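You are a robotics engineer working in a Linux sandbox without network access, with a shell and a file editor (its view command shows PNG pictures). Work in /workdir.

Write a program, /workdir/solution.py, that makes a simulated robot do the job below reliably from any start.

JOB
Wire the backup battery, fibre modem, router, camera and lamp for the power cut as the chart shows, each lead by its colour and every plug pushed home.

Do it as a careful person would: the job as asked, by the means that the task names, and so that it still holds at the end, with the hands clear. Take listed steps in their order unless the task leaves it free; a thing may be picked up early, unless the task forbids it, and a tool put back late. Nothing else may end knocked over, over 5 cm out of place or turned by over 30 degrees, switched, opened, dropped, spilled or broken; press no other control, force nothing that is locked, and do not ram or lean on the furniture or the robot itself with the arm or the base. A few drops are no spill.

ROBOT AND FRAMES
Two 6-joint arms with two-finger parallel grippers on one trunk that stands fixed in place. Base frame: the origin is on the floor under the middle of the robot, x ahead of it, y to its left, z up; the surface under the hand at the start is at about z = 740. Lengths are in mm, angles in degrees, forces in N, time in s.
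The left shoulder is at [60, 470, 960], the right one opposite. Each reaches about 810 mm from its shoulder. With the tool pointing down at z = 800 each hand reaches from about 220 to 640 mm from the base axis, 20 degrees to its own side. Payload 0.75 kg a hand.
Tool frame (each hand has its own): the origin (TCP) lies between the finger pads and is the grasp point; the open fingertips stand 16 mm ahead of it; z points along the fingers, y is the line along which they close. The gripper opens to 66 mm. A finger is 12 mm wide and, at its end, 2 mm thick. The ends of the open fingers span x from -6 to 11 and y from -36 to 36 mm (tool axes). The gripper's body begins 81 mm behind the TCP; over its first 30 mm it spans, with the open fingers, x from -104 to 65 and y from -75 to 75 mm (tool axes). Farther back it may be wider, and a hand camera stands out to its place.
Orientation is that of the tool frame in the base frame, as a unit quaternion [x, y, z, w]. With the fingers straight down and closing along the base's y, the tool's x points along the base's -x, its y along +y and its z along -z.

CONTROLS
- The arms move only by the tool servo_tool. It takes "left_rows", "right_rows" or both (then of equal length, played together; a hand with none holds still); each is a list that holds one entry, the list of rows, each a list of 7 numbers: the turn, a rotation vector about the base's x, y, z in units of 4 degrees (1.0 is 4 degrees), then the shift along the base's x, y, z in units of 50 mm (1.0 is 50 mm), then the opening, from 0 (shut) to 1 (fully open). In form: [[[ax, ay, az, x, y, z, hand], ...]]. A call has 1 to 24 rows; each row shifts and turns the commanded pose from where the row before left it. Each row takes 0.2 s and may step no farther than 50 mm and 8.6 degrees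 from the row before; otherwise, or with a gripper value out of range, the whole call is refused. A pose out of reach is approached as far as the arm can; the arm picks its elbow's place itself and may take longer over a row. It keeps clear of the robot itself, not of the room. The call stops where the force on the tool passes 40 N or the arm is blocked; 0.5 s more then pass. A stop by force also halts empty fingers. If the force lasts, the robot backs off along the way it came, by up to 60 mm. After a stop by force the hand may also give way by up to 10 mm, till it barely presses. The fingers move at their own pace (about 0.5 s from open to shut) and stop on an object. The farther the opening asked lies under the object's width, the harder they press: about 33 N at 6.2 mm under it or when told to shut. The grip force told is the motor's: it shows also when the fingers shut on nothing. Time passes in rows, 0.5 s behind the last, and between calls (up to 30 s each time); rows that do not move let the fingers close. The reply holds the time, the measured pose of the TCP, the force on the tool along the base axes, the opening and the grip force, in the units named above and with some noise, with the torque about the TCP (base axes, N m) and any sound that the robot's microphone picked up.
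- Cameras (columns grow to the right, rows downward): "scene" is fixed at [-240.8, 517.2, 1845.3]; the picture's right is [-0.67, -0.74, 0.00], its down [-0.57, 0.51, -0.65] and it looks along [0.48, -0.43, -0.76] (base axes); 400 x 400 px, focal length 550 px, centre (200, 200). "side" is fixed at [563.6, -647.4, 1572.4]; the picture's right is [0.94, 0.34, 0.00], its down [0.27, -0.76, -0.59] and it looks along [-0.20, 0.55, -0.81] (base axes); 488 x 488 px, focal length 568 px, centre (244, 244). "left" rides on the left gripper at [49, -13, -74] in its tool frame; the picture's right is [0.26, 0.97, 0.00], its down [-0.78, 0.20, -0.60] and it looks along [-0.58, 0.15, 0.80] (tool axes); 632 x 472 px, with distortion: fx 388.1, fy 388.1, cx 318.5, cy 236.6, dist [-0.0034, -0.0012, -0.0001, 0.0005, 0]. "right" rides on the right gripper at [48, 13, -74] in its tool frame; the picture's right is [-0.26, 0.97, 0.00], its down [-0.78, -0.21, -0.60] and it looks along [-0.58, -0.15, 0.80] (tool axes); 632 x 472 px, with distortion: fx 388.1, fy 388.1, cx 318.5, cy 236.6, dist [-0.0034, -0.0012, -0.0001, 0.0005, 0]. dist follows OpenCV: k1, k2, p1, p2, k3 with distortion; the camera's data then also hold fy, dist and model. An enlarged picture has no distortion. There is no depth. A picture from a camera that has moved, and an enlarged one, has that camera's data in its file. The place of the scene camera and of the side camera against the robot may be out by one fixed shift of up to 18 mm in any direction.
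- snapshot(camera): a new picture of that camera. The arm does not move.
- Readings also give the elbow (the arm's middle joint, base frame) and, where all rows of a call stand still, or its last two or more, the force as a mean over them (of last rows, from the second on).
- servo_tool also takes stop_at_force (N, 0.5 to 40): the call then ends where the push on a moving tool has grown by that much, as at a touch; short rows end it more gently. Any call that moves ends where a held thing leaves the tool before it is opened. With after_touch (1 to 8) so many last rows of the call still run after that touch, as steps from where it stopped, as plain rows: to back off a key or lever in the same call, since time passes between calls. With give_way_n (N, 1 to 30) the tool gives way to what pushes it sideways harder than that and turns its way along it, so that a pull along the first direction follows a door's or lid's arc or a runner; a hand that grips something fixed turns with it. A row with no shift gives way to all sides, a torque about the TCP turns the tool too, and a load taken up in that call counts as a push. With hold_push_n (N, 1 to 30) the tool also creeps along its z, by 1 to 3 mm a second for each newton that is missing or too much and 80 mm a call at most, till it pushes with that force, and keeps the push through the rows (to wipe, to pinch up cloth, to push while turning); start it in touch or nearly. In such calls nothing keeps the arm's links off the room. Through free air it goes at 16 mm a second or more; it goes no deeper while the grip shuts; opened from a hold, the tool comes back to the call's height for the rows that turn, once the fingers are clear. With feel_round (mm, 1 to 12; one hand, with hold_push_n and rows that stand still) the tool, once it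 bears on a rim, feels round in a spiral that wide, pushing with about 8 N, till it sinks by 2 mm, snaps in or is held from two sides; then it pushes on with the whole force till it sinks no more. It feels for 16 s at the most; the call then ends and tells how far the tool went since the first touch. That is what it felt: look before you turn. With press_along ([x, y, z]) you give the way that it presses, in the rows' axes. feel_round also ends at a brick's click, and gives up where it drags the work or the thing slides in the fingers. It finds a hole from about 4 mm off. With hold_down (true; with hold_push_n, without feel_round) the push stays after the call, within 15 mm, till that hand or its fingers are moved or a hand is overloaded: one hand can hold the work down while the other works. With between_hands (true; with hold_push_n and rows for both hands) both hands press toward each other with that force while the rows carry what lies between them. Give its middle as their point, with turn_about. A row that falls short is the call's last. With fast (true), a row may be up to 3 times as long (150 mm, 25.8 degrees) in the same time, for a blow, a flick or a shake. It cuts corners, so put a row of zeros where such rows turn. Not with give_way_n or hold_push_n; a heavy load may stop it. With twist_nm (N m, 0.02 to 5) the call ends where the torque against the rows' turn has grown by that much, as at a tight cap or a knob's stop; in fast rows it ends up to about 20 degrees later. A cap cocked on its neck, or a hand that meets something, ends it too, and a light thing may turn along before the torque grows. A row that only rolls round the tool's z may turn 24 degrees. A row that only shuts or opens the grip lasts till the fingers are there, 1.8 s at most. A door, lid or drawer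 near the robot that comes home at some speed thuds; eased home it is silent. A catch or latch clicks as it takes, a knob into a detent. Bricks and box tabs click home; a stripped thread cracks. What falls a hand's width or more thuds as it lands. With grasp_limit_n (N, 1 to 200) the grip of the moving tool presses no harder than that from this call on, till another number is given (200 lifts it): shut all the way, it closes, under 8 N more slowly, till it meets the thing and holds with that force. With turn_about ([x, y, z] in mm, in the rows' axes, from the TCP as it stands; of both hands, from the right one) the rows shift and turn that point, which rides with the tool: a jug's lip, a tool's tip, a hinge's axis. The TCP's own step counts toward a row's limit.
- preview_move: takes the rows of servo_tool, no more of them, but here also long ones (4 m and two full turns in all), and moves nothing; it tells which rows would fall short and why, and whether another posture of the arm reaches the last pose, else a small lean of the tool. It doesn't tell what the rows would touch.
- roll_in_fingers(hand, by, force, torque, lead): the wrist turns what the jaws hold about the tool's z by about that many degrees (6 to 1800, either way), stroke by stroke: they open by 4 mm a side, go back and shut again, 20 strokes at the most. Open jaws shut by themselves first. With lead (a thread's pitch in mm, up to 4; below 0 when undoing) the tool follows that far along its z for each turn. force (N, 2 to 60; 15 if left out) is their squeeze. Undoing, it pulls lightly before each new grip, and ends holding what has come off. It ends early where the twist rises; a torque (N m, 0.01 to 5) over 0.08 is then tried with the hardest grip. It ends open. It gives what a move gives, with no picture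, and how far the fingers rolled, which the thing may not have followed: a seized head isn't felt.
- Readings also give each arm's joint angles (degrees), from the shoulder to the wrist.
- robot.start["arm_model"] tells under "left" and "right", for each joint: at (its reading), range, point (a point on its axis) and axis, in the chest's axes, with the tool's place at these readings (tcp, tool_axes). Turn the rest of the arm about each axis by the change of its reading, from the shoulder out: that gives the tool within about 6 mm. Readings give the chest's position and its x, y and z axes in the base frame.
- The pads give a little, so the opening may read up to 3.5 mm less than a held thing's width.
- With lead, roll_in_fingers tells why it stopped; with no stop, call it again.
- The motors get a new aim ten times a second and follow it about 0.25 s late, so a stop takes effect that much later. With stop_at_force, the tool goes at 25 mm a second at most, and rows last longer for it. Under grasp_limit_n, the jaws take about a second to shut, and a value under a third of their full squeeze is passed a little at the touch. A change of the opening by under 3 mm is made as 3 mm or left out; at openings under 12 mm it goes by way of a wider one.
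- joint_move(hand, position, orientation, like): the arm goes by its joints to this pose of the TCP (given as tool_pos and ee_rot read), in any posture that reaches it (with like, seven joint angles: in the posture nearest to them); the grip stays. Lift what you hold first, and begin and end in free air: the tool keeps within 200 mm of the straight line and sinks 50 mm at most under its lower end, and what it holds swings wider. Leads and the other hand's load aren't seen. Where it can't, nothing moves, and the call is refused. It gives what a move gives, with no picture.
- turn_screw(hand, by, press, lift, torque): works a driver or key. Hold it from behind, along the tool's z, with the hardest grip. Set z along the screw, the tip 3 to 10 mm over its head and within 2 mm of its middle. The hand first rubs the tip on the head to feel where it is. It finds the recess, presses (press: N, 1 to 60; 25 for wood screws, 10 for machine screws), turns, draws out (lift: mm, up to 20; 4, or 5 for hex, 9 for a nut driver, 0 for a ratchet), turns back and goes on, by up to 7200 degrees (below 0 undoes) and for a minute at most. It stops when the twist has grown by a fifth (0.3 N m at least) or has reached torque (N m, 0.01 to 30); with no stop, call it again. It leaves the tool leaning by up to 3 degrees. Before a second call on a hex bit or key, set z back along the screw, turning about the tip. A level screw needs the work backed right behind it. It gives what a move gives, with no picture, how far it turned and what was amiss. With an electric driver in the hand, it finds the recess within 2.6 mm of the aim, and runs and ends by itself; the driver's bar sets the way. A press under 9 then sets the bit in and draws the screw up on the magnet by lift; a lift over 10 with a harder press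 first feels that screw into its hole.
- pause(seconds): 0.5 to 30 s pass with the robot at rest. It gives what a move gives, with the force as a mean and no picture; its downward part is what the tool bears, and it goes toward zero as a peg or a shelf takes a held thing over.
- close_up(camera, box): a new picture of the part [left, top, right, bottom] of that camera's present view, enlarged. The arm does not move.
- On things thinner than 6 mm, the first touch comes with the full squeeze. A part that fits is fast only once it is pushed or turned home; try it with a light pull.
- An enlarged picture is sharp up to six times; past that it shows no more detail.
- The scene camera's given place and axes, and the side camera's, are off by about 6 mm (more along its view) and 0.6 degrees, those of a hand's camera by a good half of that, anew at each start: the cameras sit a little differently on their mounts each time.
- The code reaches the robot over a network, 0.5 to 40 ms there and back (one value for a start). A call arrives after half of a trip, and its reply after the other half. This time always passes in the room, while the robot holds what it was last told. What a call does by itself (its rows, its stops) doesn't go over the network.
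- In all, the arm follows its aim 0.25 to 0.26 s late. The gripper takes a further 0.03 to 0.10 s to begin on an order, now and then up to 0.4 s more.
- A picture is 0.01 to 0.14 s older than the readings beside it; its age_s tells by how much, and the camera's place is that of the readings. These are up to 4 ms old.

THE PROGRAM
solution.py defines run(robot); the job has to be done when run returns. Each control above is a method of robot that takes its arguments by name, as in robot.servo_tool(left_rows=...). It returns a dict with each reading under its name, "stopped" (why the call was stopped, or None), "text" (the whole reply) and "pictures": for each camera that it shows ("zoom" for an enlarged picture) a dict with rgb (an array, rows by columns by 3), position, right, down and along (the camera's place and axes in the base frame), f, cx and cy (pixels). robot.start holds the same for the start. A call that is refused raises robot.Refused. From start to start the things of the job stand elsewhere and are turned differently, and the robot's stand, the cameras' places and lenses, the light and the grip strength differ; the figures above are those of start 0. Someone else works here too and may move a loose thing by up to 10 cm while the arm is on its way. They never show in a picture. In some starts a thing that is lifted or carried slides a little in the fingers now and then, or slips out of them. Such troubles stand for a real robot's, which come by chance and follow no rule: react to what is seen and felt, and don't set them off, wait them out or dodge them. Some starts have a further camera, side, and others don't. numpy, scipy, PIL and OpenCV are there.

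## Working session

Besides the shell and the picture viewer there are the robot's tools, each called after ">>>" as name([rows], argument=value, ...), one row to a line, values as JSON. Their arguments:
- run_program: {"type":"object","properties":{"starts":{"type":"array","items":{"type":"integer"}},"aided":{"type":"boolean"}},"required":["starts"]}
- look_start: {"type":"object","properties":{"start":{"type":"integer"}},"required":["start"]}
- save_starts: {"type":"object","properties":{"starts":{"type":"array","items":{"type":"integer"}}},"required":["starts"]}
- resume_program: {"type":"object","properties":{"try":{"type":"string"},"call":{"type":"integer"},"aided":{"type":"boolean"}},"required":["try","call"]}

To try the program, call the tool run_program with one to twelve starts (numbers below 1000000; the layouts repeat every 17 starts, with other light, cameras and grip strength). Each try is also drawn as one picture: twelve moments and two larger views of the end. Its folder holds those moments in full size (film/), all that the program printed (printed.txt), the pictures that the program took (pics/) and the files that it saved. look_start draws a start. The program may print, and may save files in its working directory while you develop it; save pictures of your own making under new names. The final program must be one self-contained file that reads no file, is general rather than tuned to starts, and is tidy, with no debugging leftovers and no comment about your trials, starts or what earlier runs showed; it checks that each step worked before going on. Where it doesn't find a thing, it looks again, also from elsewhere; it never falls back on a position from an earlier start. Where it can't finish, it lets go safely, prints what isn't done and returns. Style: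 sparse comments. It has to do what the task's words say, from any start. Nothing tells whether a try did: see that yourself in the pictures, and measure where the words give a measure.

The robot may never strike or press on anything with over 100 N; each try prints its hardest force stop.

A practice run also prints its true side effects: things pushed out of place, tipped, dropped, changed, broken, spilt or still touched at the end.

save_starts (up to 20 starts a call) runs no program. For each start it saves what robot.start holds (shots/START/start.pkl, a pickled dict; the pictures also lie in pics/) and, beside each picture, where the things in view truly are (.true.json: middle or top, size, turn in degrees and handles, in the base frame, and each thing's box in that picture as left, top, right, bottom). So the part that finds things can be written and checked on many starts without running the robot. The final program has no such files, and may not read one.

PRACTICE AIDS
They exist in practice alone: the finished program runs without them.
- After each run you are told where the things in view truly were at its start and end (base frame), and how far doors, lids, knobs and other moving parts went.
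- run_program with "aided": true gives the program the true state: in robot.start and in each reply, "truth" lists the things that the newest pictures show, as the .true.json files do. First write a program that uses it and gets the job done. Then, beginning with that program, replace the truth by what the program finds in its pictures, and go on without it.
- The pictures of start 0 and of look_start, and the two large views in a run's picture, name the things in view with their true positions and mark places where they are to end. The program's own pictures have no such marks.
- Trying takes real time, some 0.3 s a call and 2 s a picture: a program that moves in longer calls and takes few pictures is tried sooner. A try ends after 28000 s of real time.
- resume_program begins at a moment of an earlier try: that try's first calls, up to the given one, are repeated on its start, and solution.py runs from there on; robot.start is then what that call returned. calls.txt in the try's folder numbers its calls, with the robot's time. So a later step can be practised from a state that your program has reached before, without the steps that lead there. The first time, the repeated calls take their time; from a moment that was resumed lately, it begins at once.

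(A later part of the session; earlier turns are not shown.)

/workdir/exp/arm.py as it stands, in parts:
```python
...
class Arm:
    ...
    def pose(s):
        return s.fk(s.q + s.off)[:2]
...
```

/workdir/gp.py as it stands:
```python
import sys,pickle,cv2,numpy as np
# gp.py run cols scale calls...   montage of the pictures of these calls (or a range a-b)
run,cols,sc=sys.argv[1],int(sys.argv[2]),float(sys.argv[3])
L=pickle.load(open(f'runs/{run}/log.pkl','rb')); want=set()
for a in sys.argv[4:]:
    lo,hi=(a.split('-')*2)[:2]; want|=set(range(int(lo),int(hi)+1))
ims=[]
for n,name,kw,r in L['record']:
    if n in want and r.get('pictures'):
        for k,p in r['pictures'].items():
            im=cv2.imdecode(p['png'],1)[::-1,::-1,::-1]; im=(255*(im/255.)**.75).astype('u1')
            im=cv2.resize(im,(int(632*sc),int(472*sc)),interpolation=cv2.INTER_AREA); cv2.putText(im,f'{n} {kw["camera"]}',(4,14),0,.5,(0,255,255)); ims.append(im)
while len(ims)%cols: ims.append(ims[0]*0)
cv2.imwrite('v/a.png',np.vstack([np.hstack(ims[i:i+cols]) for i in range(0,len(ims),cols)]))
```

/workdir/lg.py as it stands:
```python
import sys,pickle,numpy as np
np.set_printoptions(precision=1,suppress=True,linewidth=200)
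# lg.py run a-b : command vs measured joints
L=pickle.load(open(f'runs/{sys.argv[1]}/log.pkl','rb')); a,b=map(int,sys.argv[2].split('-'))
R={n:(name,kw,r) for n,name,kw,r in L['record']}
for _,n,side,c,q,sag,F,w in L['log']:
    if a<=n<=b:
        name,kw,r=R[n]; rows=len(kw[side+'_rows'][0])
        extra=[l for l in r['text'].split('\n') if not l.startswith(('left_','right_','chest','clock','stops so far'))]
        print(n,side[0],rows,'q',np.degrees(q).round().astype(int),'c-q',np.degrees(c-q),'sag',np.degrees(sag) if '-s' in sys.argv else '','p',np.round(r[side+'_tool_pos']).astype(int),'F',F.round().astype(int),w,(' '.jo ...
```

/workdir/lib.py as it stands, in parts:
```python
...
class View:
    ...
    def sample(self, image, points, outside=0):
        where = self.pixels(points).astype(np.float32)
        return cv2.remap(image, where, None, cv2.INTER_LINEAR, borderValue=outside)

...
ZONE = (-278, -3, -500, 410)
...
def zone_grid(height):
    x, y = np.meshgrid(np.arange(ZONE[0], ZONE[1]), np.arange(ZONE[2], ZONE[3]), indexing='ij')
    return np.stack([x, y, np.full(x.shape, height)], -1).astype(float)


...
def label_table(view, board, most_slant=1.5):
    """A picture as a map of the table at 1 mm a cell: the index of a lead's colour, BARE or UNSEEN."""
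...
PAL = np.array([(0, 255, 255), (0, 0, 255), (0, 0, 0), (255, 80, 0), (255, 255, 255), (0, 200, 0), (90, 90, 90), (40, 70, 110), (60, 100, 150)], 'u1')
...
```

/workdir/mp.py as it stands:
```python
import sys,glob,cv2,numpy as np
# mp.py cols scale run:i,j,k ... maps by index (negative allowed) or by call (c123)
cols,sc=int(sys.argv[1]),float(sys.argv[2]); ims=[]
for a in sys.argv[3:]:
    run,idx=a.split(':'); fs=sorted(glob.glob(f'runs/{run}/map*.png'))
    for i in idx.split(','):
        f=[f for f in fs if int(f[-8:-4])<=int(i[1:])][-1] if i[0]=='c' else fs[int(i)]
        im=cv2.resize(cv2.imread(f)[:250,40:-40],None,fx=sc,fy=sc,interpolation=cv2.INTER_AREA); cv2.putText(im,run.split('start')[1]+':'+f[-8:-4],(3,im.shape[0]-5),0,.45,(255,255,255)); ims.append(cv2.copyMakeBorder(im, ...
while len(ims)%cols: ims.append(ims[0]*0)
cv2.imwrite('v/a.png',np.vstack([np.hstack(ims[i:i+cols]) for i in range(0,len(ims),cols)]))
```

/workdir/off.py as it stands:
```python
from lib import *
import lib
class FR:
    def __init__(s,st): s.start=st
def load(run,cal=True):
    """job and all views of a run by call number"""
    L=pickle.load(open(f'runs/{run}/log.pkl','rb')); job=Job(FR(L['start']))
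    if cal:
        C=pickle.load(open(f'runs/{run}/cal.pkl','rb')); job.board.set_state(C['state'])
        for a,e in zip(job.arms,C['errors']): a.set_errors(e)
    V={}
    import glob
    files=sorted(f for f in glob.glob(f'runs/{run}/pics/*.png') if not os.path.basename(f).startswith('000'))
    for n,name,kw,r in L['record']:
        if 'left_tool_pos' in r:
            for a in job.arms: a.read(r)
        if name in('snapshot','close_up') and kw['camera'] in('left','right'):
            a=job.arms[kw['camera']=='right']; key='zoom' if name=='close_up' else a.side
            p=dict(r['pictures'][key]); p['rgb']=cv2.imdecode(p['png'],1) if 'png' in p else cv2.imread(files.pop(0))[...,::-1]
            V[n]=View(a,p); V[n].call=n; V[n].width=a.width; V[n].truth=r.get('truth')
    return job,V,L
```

View /workdir/v/a.png

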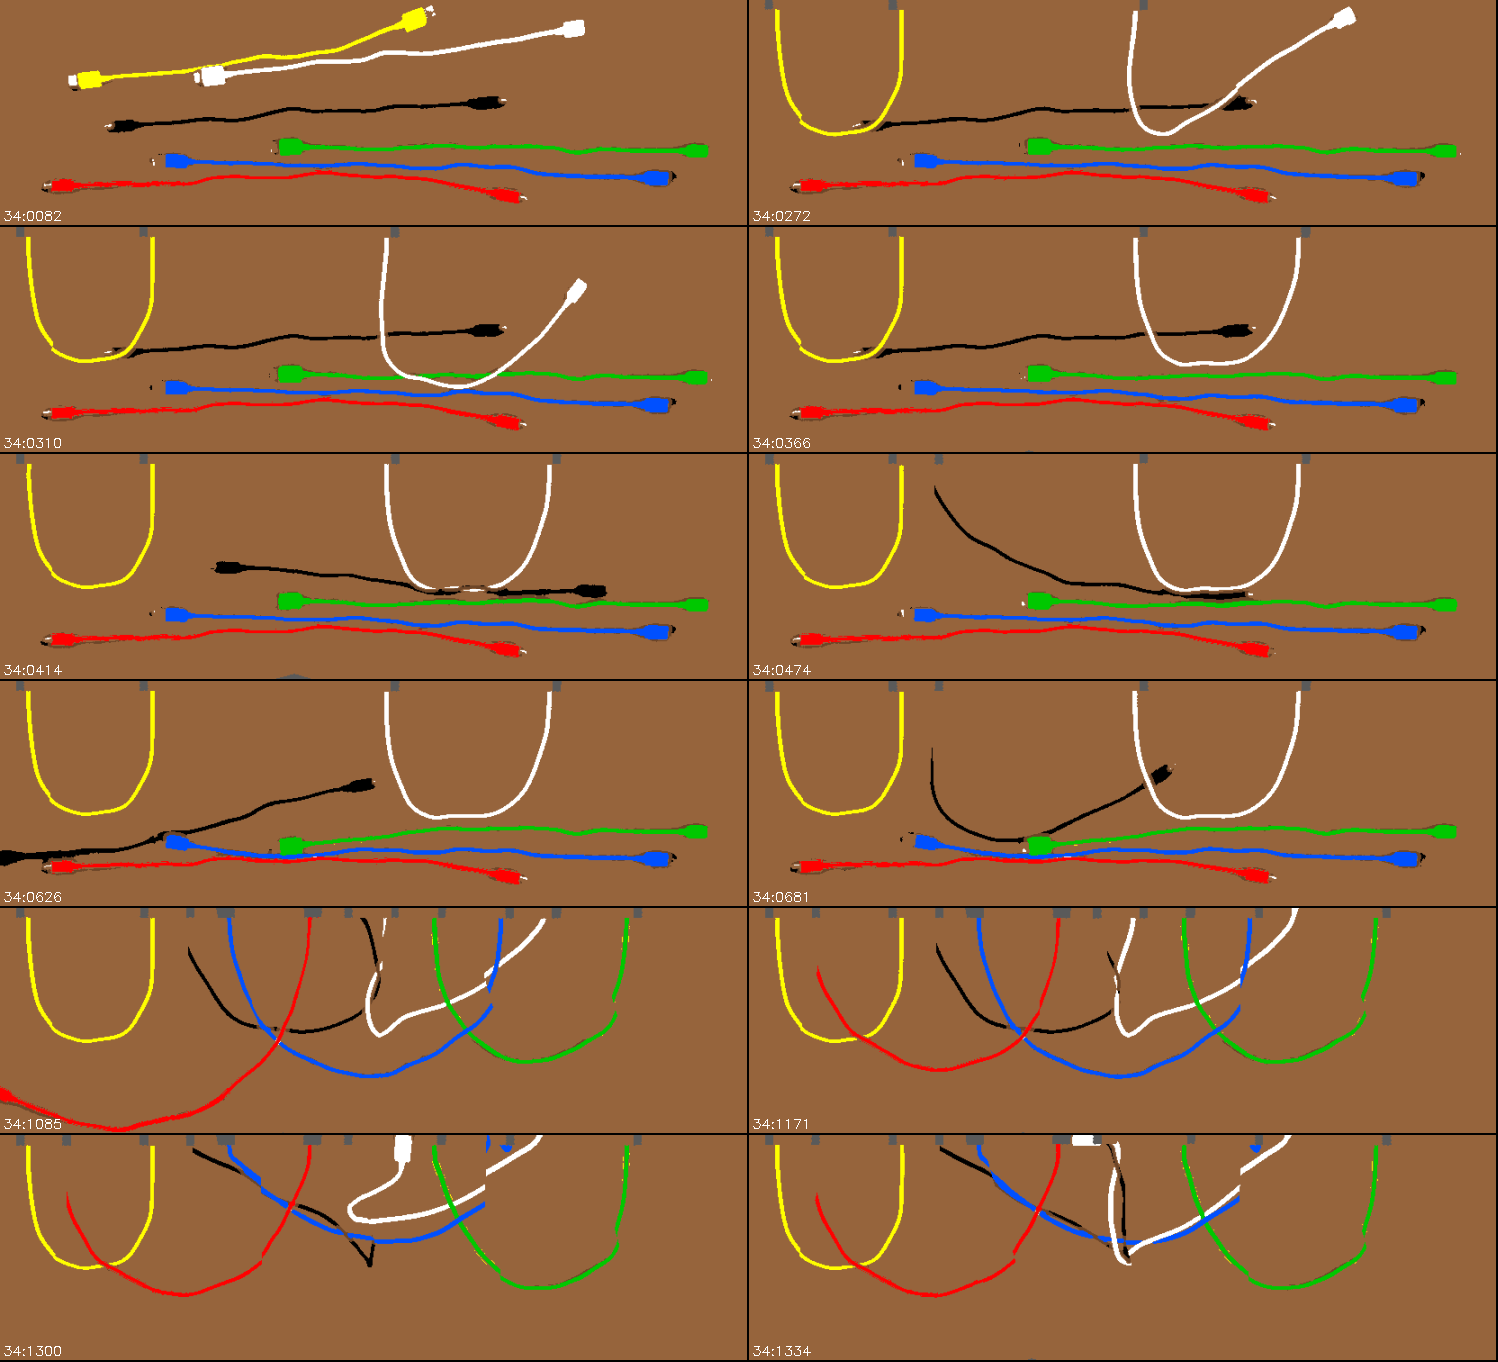

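```bash
cd /workdir && python3 sm.py -a 025_start45 | cut -c1-110 | awk '{print $1,$2,$3}' | tr '\n' ';' | cut -c1-900; python3 mp.py 2 0.9 025_start45:c98,c175,c223,c257,c320,c362,c459,c621,c680,c732,c858,c952,c1122,c1294,c1342,c1397,c1659,c1758
```

```text
== 025_start45 w~w~w~w~w~wwy~yyr~rrw'w'w'w^wg~ggb~bbB~BBwg^g;98 BAC whi;128 CAM whi;175 CAM whi;223 BAC whi;RESYNC  ;257 BAC whi;305 BAC whi;362 CAM whi;459 ROU yel;505 FIB yel;563 ROU yel;621 BAC red;667 FIB red;732 BAC red;858 CAM whi;891 CAM whi;922 CAM whi;952 BAC whi;1064 BAC whi;1122 BAC gre;1169 BAC gre;1232 LAM gre;1294 BAC bla;1342 ROU bla;!! 1412 no;1432 BAC bla;1489 CAM blu;1539 ROU blu;1597 CAM blu;1659 CAM whi;!! 1773 no;!! 1788 no;1803 BAC gre;1888 BAC gre;Traceback (most recent;File "solution.py", line;File "solution.py", line;File "solution.py", line;File "solution.py", line;File "solution.py", line;File "solution.py", line;File "solution.py", line;File "solution.py", line;File "solution.py", line;if self.calls >;RuntimeError: call cap;
```

View /workdir/v/a.png

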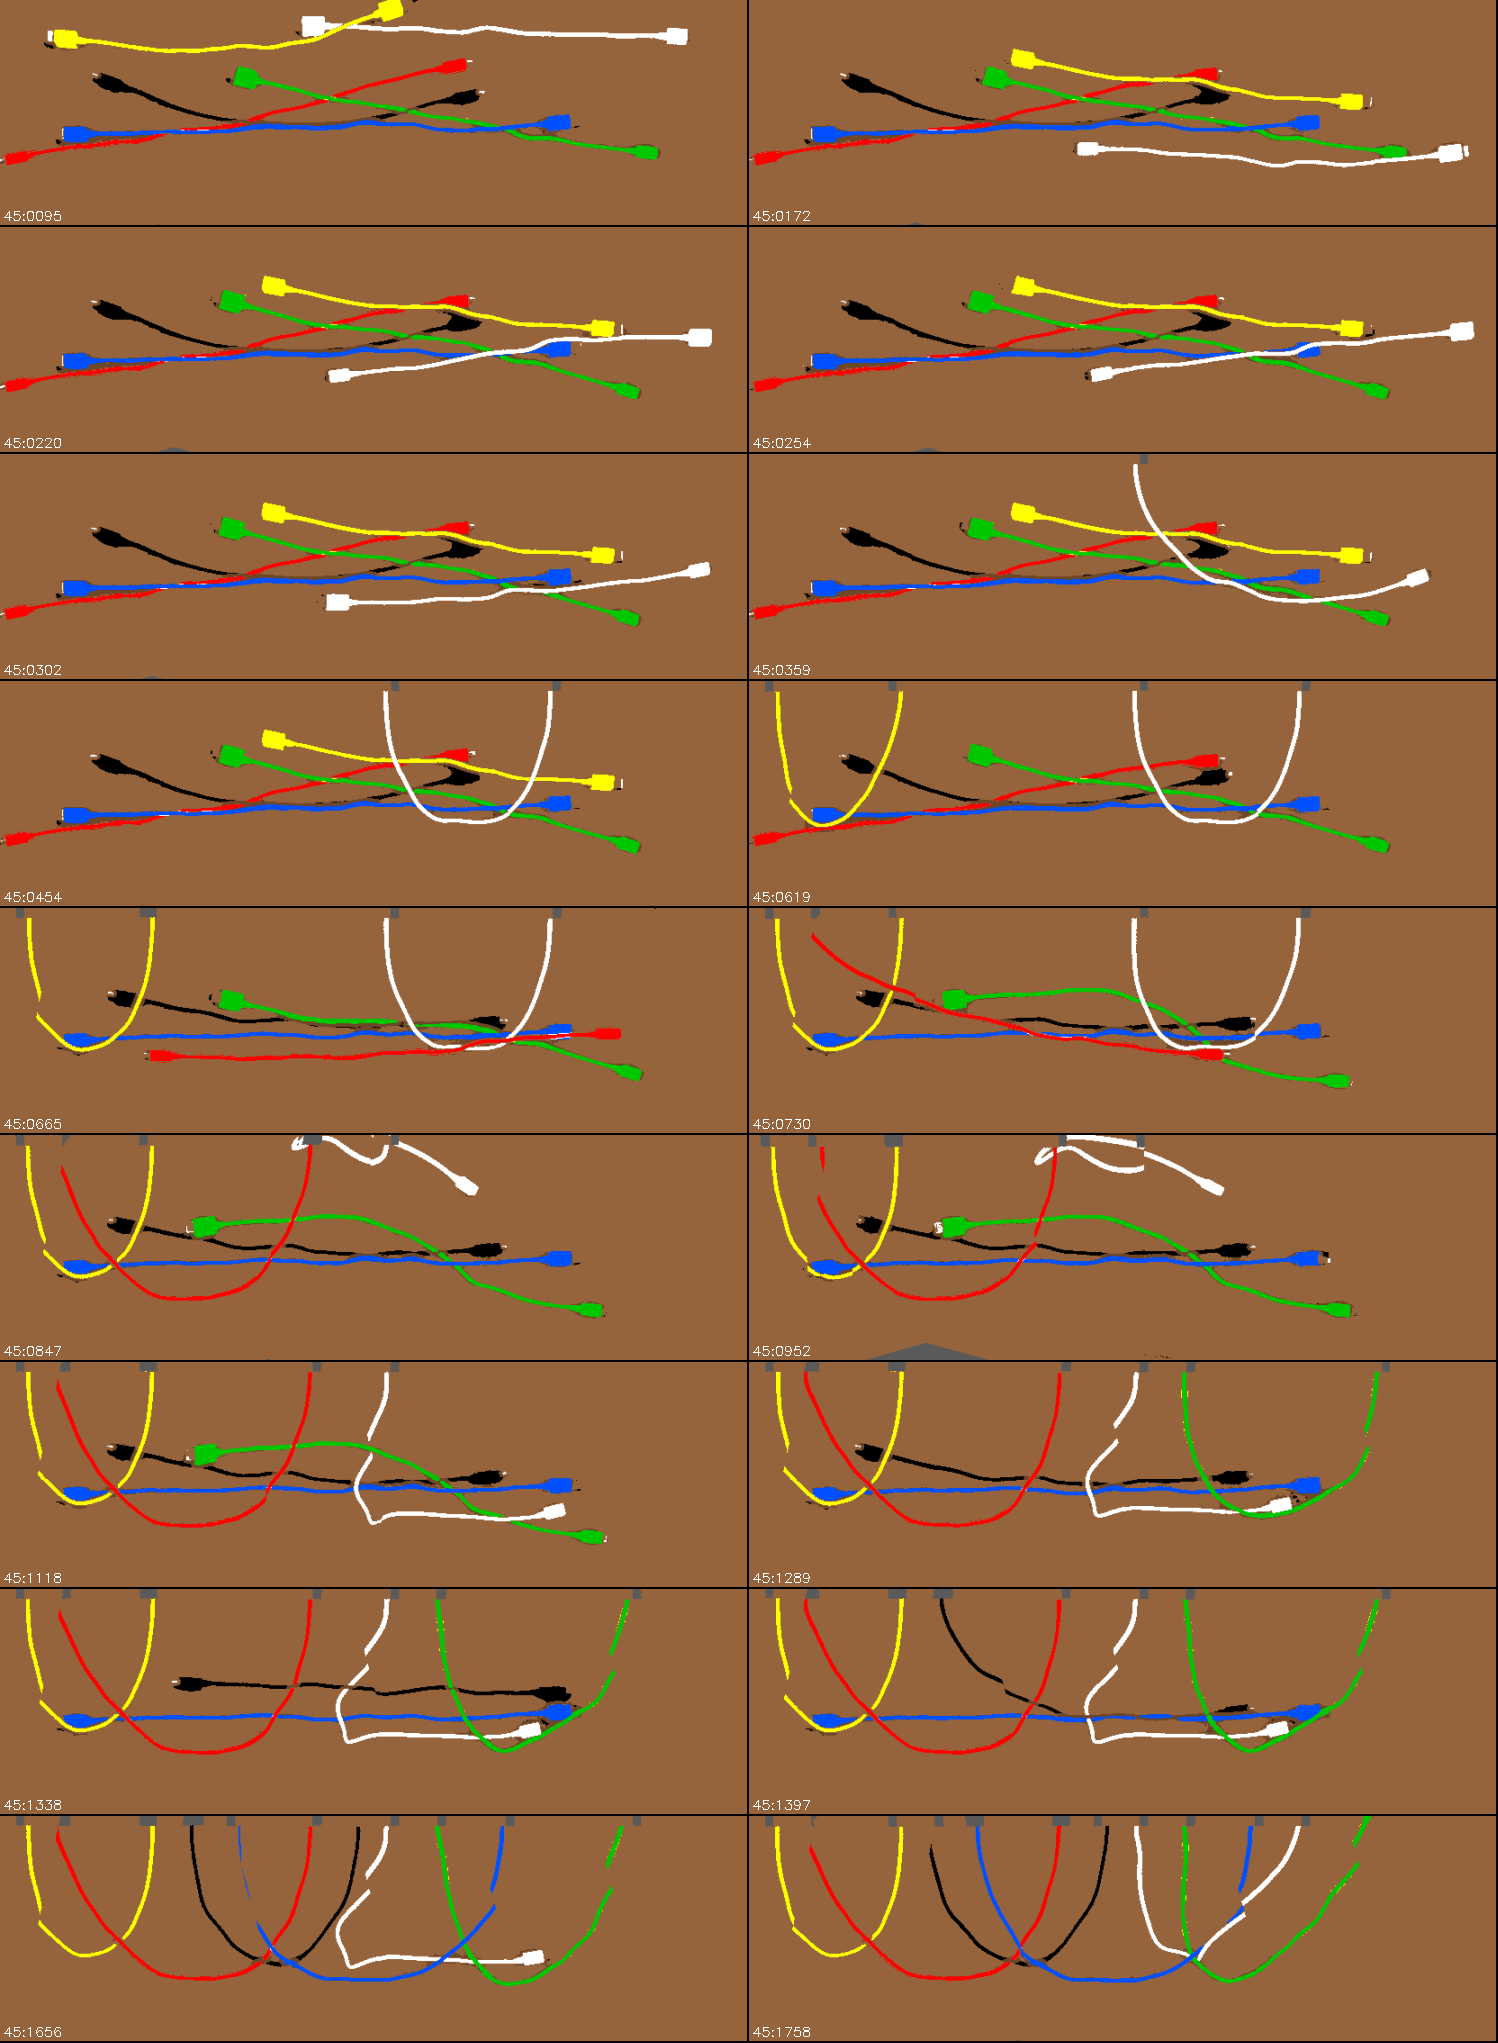

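```bash
cd /workdir && python3 mp.py 2 0.9 025_start47:c86,c116,c171,c222,c754,c1104,c1145,c1632 025_start36:c86,c190,c233,c663,c813,c986,c1202,c1252; cp v/a.png v/b.png; python3 gp.py 025_start47 4 .55 86 88 116 118 165-173 222 224 358 360
```

```text
(no output)
```

View /workdir/v/b.png

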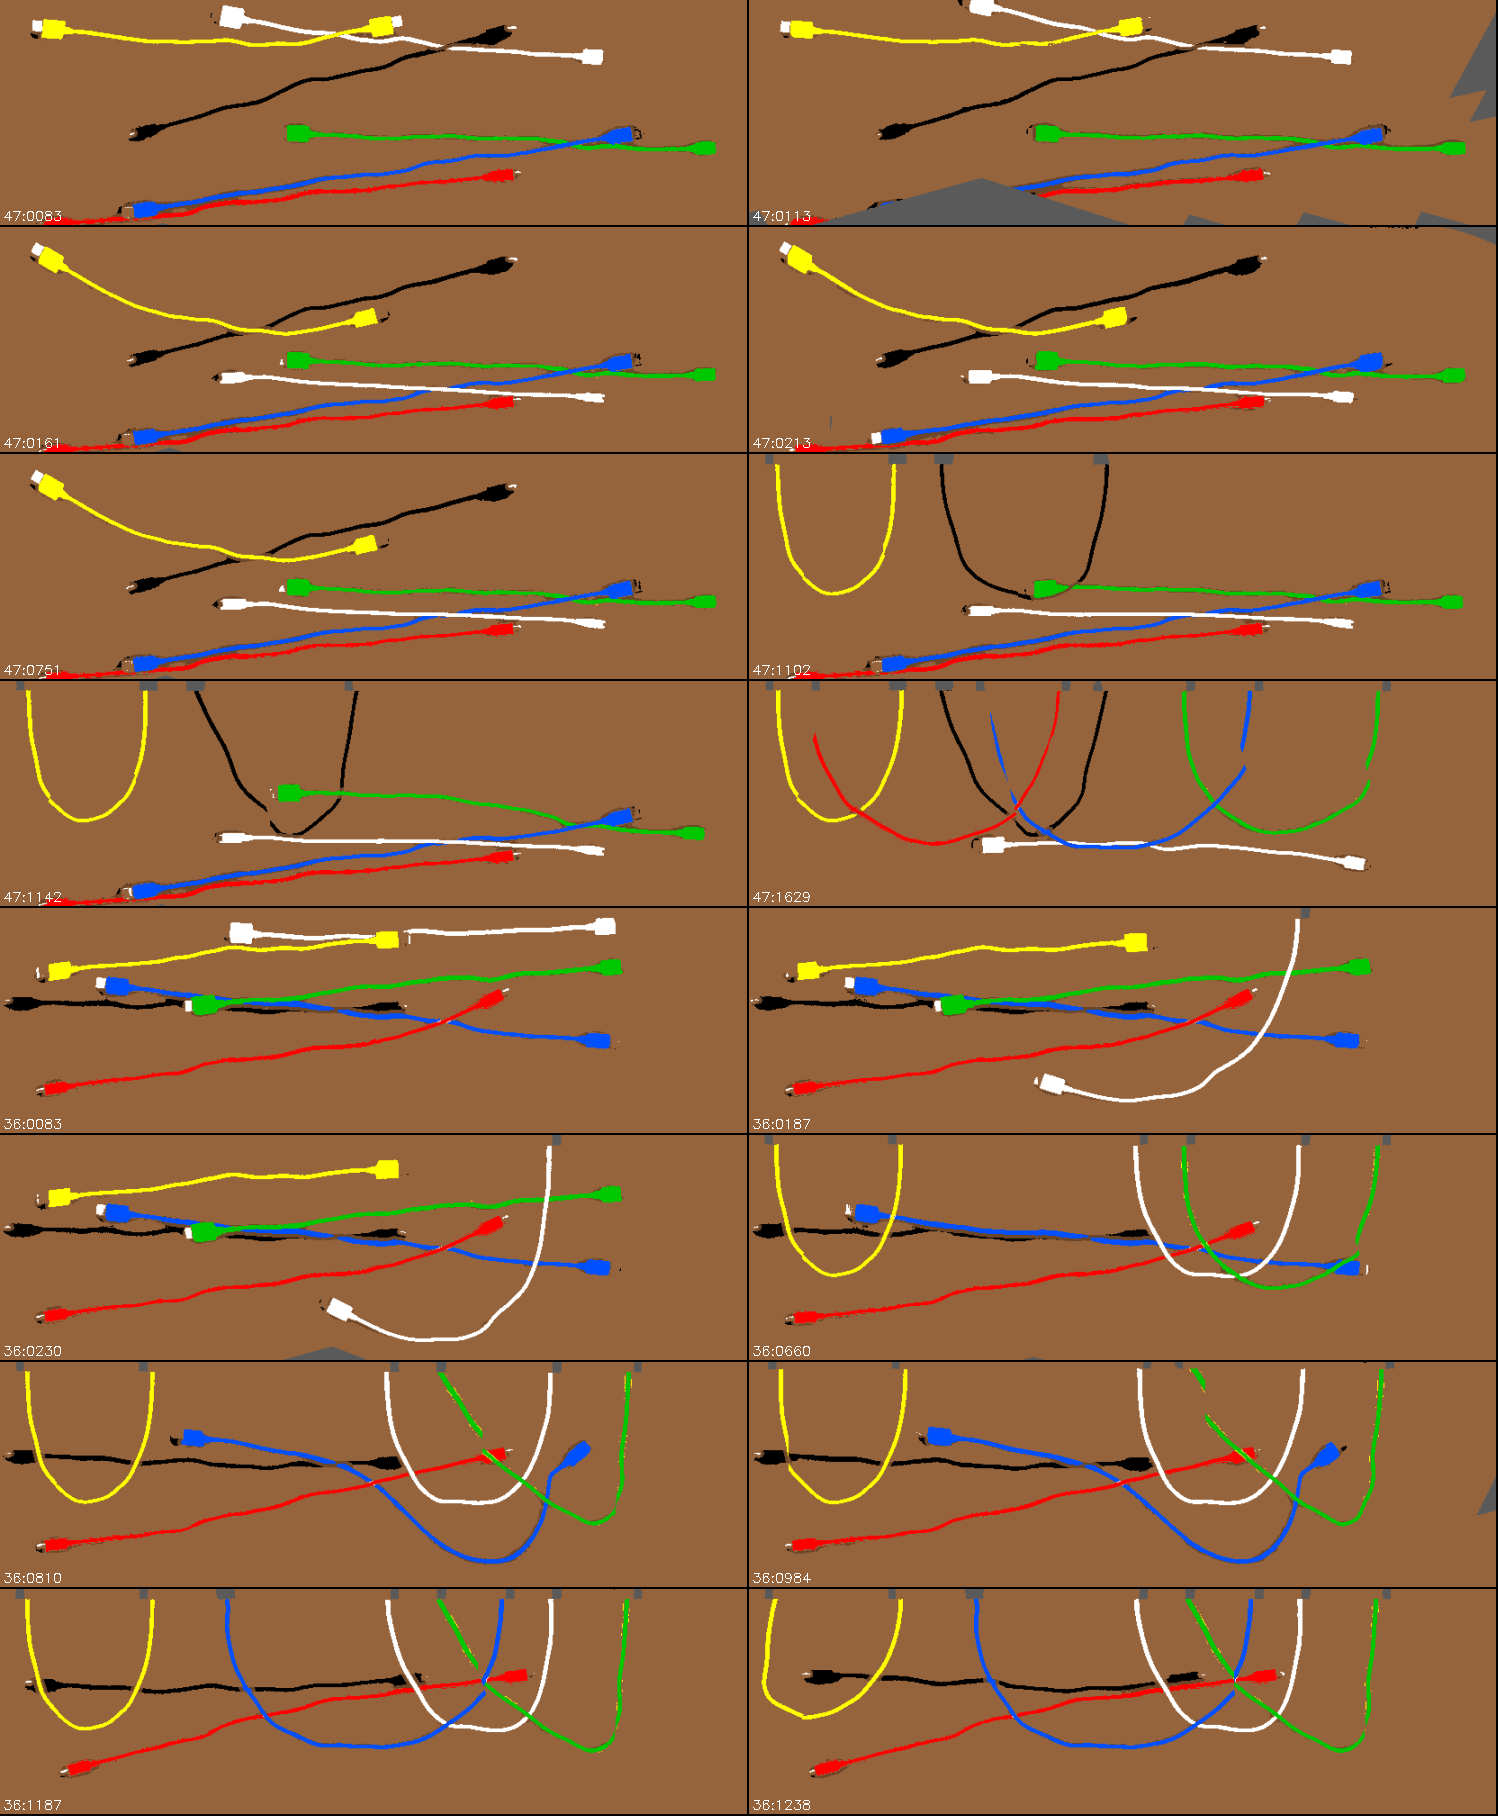

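View /workdir/v/a.png

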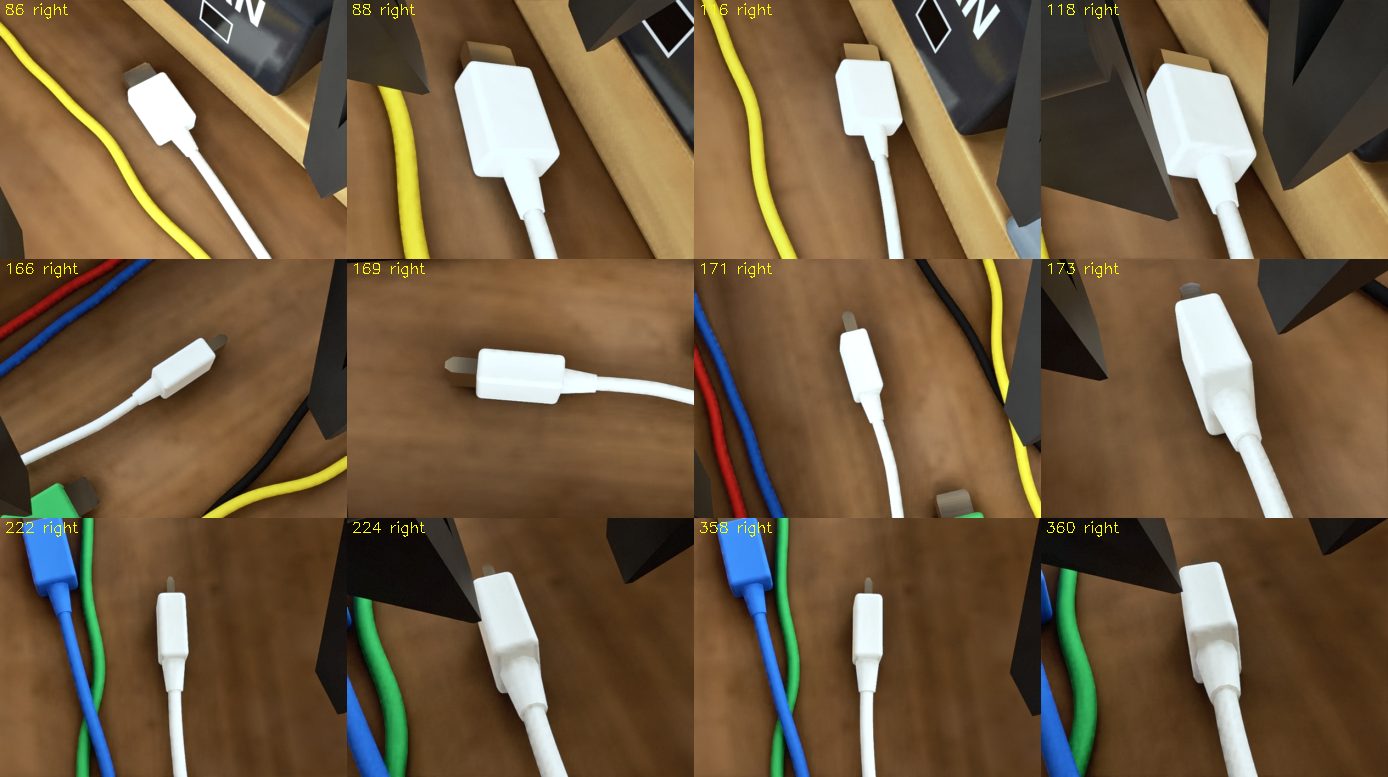

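```bash
cd /workdir && sed -n '/^PLAN 223/,/^PLAN 257/p' runs/025_start45/dbg.txt | grep -v "^   fit" | cut -c1-170; python3 lg.py 025_start45 232-240 60 | cut -c1-170; echo; sed -n '/^PLAN 190/,/^PLAN 233/p' runs/025_start36/dbg.txt | cut -c1-150 | head -12;  echo; sed -n '/^PLAN 690/,/^TROUBLE/p' runs/025_start34/dbg.txt | cut -c1-150; sed -n '/^PLAN 952/,/^PLAN 1064/p' runs/025_start45/dbg.txt | grep -v "^   fit\|gap" | cut -c1-150
```

```text
PLAN 223 Socket(device='BACKUP', label='USB A', y=-23, kind='usb-a', colour='white') 32 right (5, 30, 0, 0.7, 0, 6) [-170.    6.    5.] [-110. -420.    5.] LAY
   at grasp [ 0.76  1.31 -0.06] [-0.15 -0.29  0.26]
   grip 15.8 17
   plug at [-127.47 -419.54    7.43] in hand [-2.29 -0.   17.4 ]
   dangle [-157. -420.  170.] -63 20 (30, 0, -15, 0)
  NOTE 235 486.0 stopped in row 5 (right hand): the held thing left the tool; the commanded pose is now the measured one ['heard: thud', 'stopped in row 5 (right hand): t
TROUBLE 235 the right arm was held up: stopped in row 5 (right hand): the held thing left the tool; the commanded pose is now the measured one
   resync [-0.1  -0.74 -0.    0.4  -0.44 -1.57] [-0.02 -0.33 -0.86 -0.03  0.12  0.11] [ 0.02  0.93 -0.04  0.03 -0.12 -0.11]
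CHECKPOINT 254
   lead white 1 [(0.91, 'usb-a', -119.0, -433.0, -84), (0.94, 'usb-c', -169.0, -12.0, 102)]
PLAN 257 Socket(device='BACKUP', label='USB A', y=-23, kind='usb-a', colour='white') 49 right (18, 30, 0, 0.7, 0, 6) [-170.    6.    5.] [-110. -420.    5.] LAY
232 r 2 q [  9  25 140 -65  42 158] c-q [-1.3  1.2 -0.3 -0.8 -1.5  0.4] sag  p [ 315 -553  760] F [2 1 3] 28.8 right joints allow a turn about the tool's z of: [10.0, -33
233 r 3 q [  9  25 140 -65  42 158] c-q [-1.3  1.1 -0.2 -0.9 -1.5  0.3] sag  p [ 315 -553  760] F [0 0 3] 15.8 right joints allow a turn about the tool's z of: [10.0, -33
234 r 6 q [ 13  13 140 -52  50 145] c-q [-0.8  0.2 -0.5 -0.6 -1.6 -0.2] sag  p [ 315 -534  813] F [-2  0 -5] 15.8 right joints allow a turn about the tool's z of: [30.0, 
235 r 8 q [  8  -2 143 -58  58 131] c-q [-3.6 -7.4 -0.6 -3.8  1.5 -8.8] sag  p [ 317 -578  893] F [-2  0  2] 0.0 right joints allow a turn about the tool's z of: [40.0, -
236 r 3 q [  8  -2 143 -58  58 131] c-q [-0.3  0.8 -0.1 -0.9 -0.9  0.1] sag  p [ 317 -577  893] F [-2 -1  1] 13.9 right joints allow a turn about the tool's z of: [40.0, 
237 r 4 q [ 15  -7 140 -52  65 128] c-q [-0.2  0.1 -0.6 -0.4 -0.8 -0.7] sag  p [ 313 -550  920] F [ 0 -1 -4] 13.9 right joints allow a turn about the tool's z of: [40.0, 
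238 r 24 q [55 18 96 -1 77 78] c-q [-0.1  0.1 -0.3  0.3 -0.6 -1.8] sag  p [ 280 -155  906] F [-4 -7  0] 65.4 right joints allow a turn about the tool's z of: [90.0, -250
239 r 12 q [60 47 51 17 94 60] c-q [ 0.1 -0.2 -0.4  0.6 -0.4 -1.9] sag  p [268   8 898] F [ -8 -13   0] 65.4 right joints allow a turn about the tool's z of: [110.0, -23

PLAN 190 Socket(device='BACKUP', label='USB A', y=-23, kind='usb-a', colour='white') 3 right (12, 25, 0, 0.7, 0, 6) None
   fit 192 v2 white usb-a 0.75 [-0.95 -0.33 -1.27 -0.51 -2.83  0.46]
   at grasp [0.02 0.29 0.5 ] [-0.35  0.46  0.38]
   grip 15.8 17
   plug at [-196.3    42.44    7.08] in hand [-8.05 -0.   18.77]
   fit 206 v1 white usb-a 0.55 [-0.72  0.37 -0.55  0.53  0.62  0.11]
   fit 206 v1 white usb-a 0.49 [ 1.51 -0.08 -0.68 -0.06  1.21 -0.55]
   fit 206 v1 white usb-a 0.53 [-2.49  0.26 -0.2  -0.31 -1.1  -0.79]
   fit 206 v1 white usb-a 0.55 [ 0.86  0.    0.61 -0.05  7.31 -0.37]
   fit 206 v1 white usb-a 1.00 [ -0.92   0.28  -0.73   0.17 -10.29   0.18]
   held 1.0 [-1.82  0.7   0.66] [ 0.71 -9.67  0.25]
TROUBLE 206 the white plug has slipped

PLAN 690 Socket(device='BACKUP', label='12V', y=23, kind='barrel', colour='black') 10 right (12, 25, 0, 0.7, 0, 3) None
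   fit 692 v2 black barrel 0.50 [ 0.23 -0.06 -0.45 -0.06 -2.22 -0.23]
   at grasp [ 1.12  1.64 -3.53] [ 0.83 -0.82  1.59]
   grip 10.8 12
   plug at [-101.19  -96.95    6.31] in hand [-7.18 -0.   20.31]
   fit 706 v1 black barrel 0.02 [-0.27  0.03 -0.11  0.   -0.27 -0.05]
   fit 706 v1 black barrel 0.02 [ 2.83  0.02 -0.07 -0.   -0.17 -0.03]
   fit 706 v1 black barrel 0.02 [-3.19  0.02 -0.07  0.01 -0.17 -0.05]
   fit 706 v1 black barrel 0.03 [-0.05  0.   -0.02 -0.    9.94 -0.01]
   fit 706 v1 black barrel 0.14 [ -0.09   0.22  -0.12   0.2  -10.78  -1.17]
   held 0.14 [-0.59 -0.01  2.07] [  0.2  -11.05  -1.23]
TROUBLE 706 the black plug has slipped
PLAN 952 Socket(device='BACKUP', label='USB A', y=-23, kind='usb-a', colour='white') 41 right (12, 25, 0, 0.7, 0, 6) UNPLUG [-170.    6.    5.] [-110.
   at grasp [-0.14  0.81  0.36] [ 0.14  0.15 -0.09]
   grip 16.1 17
   push -4 [9.99 0.62 0.08] [ 0.08 -0.27 -0.21] [4.6 2.3 4.3] 16.1
   push -7 [9.85 0.61 0.19] [ 0.2  -0.28 -0.06] [7.2 0.2 1.2] 16.1
   push -10 [9.68 0.52 0.28] [ 0.19 -0.24 -0.03] [12.5  0.7 -0.8] 16.1
   push -13 [9.57 0.23 0.39] [ 0.14 -0.23 -0.15] [12.9 -2.4 -0.6] 15.8
   push -16 [7.95 0.77 0.5 ] [ 0.07 -0.07 -0.43] [14.1 -1.6  3.5] 15.8
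   push -19 [6.06 0.57 0.38] [-0.04  0.03 -0.68] [17.7 -1.   3.5] 15.8
  NOTE 969 1651.5 None ['heard: pop']
   push -22 [-27.49  24.42  -8.8 ] [-0.02  1.76  3.04] [0.6 1.2 2.5] 15.8
   dangle [-140.  -65.  170.] 14 20 (0, 0, 0, 0)
   dangle [-140.  -65.  291.] 36 45 (0, 0, 0, 0)
  NOTE 972 1657.5 None ['heard: thud']
   dangle [-140.  -65.  431.] 54 60 (0, 0, 0, 0)
   dangle [-110. -420.  431.] 90 70 (0, 0, -30, -15)
   dangle [-113. -397.  375.] 90 70 (0, 0, -15, -30)
   dangle [-129. -288.  333.] 90 55 (0, 0, 0, 0)
   dangle [-143. -186.  256.] 90 40 (0, 0, 0, 0)
   dangle [-154. -111.  157.] 90 22 (0, 0, 0, 0)
CHECKPOINT 1062
   lead white 0 [(0.95, 'usb-a', -173.0, -3.0, 102), (0.91, 'usb-c', -147.0, -353.0, -60)]
PLAN 1064 Socket(device='BACKUP', label='USB A', y=-23, kind='usb-a', colour='white') 4 right (16, 25, 0, 0.7, 0, 6) None
```

```bash
cd /workdir && cat > t36.py <<'EOF'
from off import *
# t36.py run call x y : rectified patch of a view with black measures
def patch(run,calls,x,y,r=(35,55)):
    job,V,L=load(run); B=job.board
    cand=[v for c,v in V.items() if calls[0]<=c<=calls[1]]
    v=min(cand,key=lambda v:np.linalg.norm(v.camera.p-B.pose([x,y,0])))
    lab=label_table(v,B); grid=B.pose(zone_grid(5)); rgb=v.sample(v.rgb,grid).astype(np.float32)
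    s=np.s_[x-ZONE[0]-r[0]:x-ZONE[0]+r[0],y-ZONE[2]-r[1]:y-ZONE[2]+r[1]]
    lg=np.log(rgb+8); light=lg[...,0]-np.log(v.wood+8); tint=lg[...,0]-lg[...,2]
    g=lambda a:np.repeat(np.clip(a*255,0,255).astype('u1')[...,None],3,2)
    ims=[(255*(rgb/255)**.5).astype('u1')[...,::-1],PAL[lab],g(-light/2.5),g(tint+.2)]
    print(run,v.call,v.wood)
    return np.hstack([cv2.resize(i[s][::-1,::-1],None,fx=3.3,fy=3.3,interpolation=cv2.INTER_NEAREST) for i in ims])
if __name__=='__main__':
    rows=[patch('025_start34',(460,474),-158,-175),patch('025_start47',(1088,1102),-148,30),patch('025_start47',(1103,1104),-148,30),patch('025_start45',(1383,1397),-148,-160),patch('025_start36',(70,83),-105,140),patch('025_start45',(82,95),-100,-140)]
    cv2.imwrite('v/a.png',np.vstack(rows))
EOF
python3 t36.py
```

```text
025_start34 470 101.0
025_start47 1100 87.0
025_start47 1104 96.0
025_start45 1388 96.0
025_start36 83 78.0
025_start45 86 91.0
```

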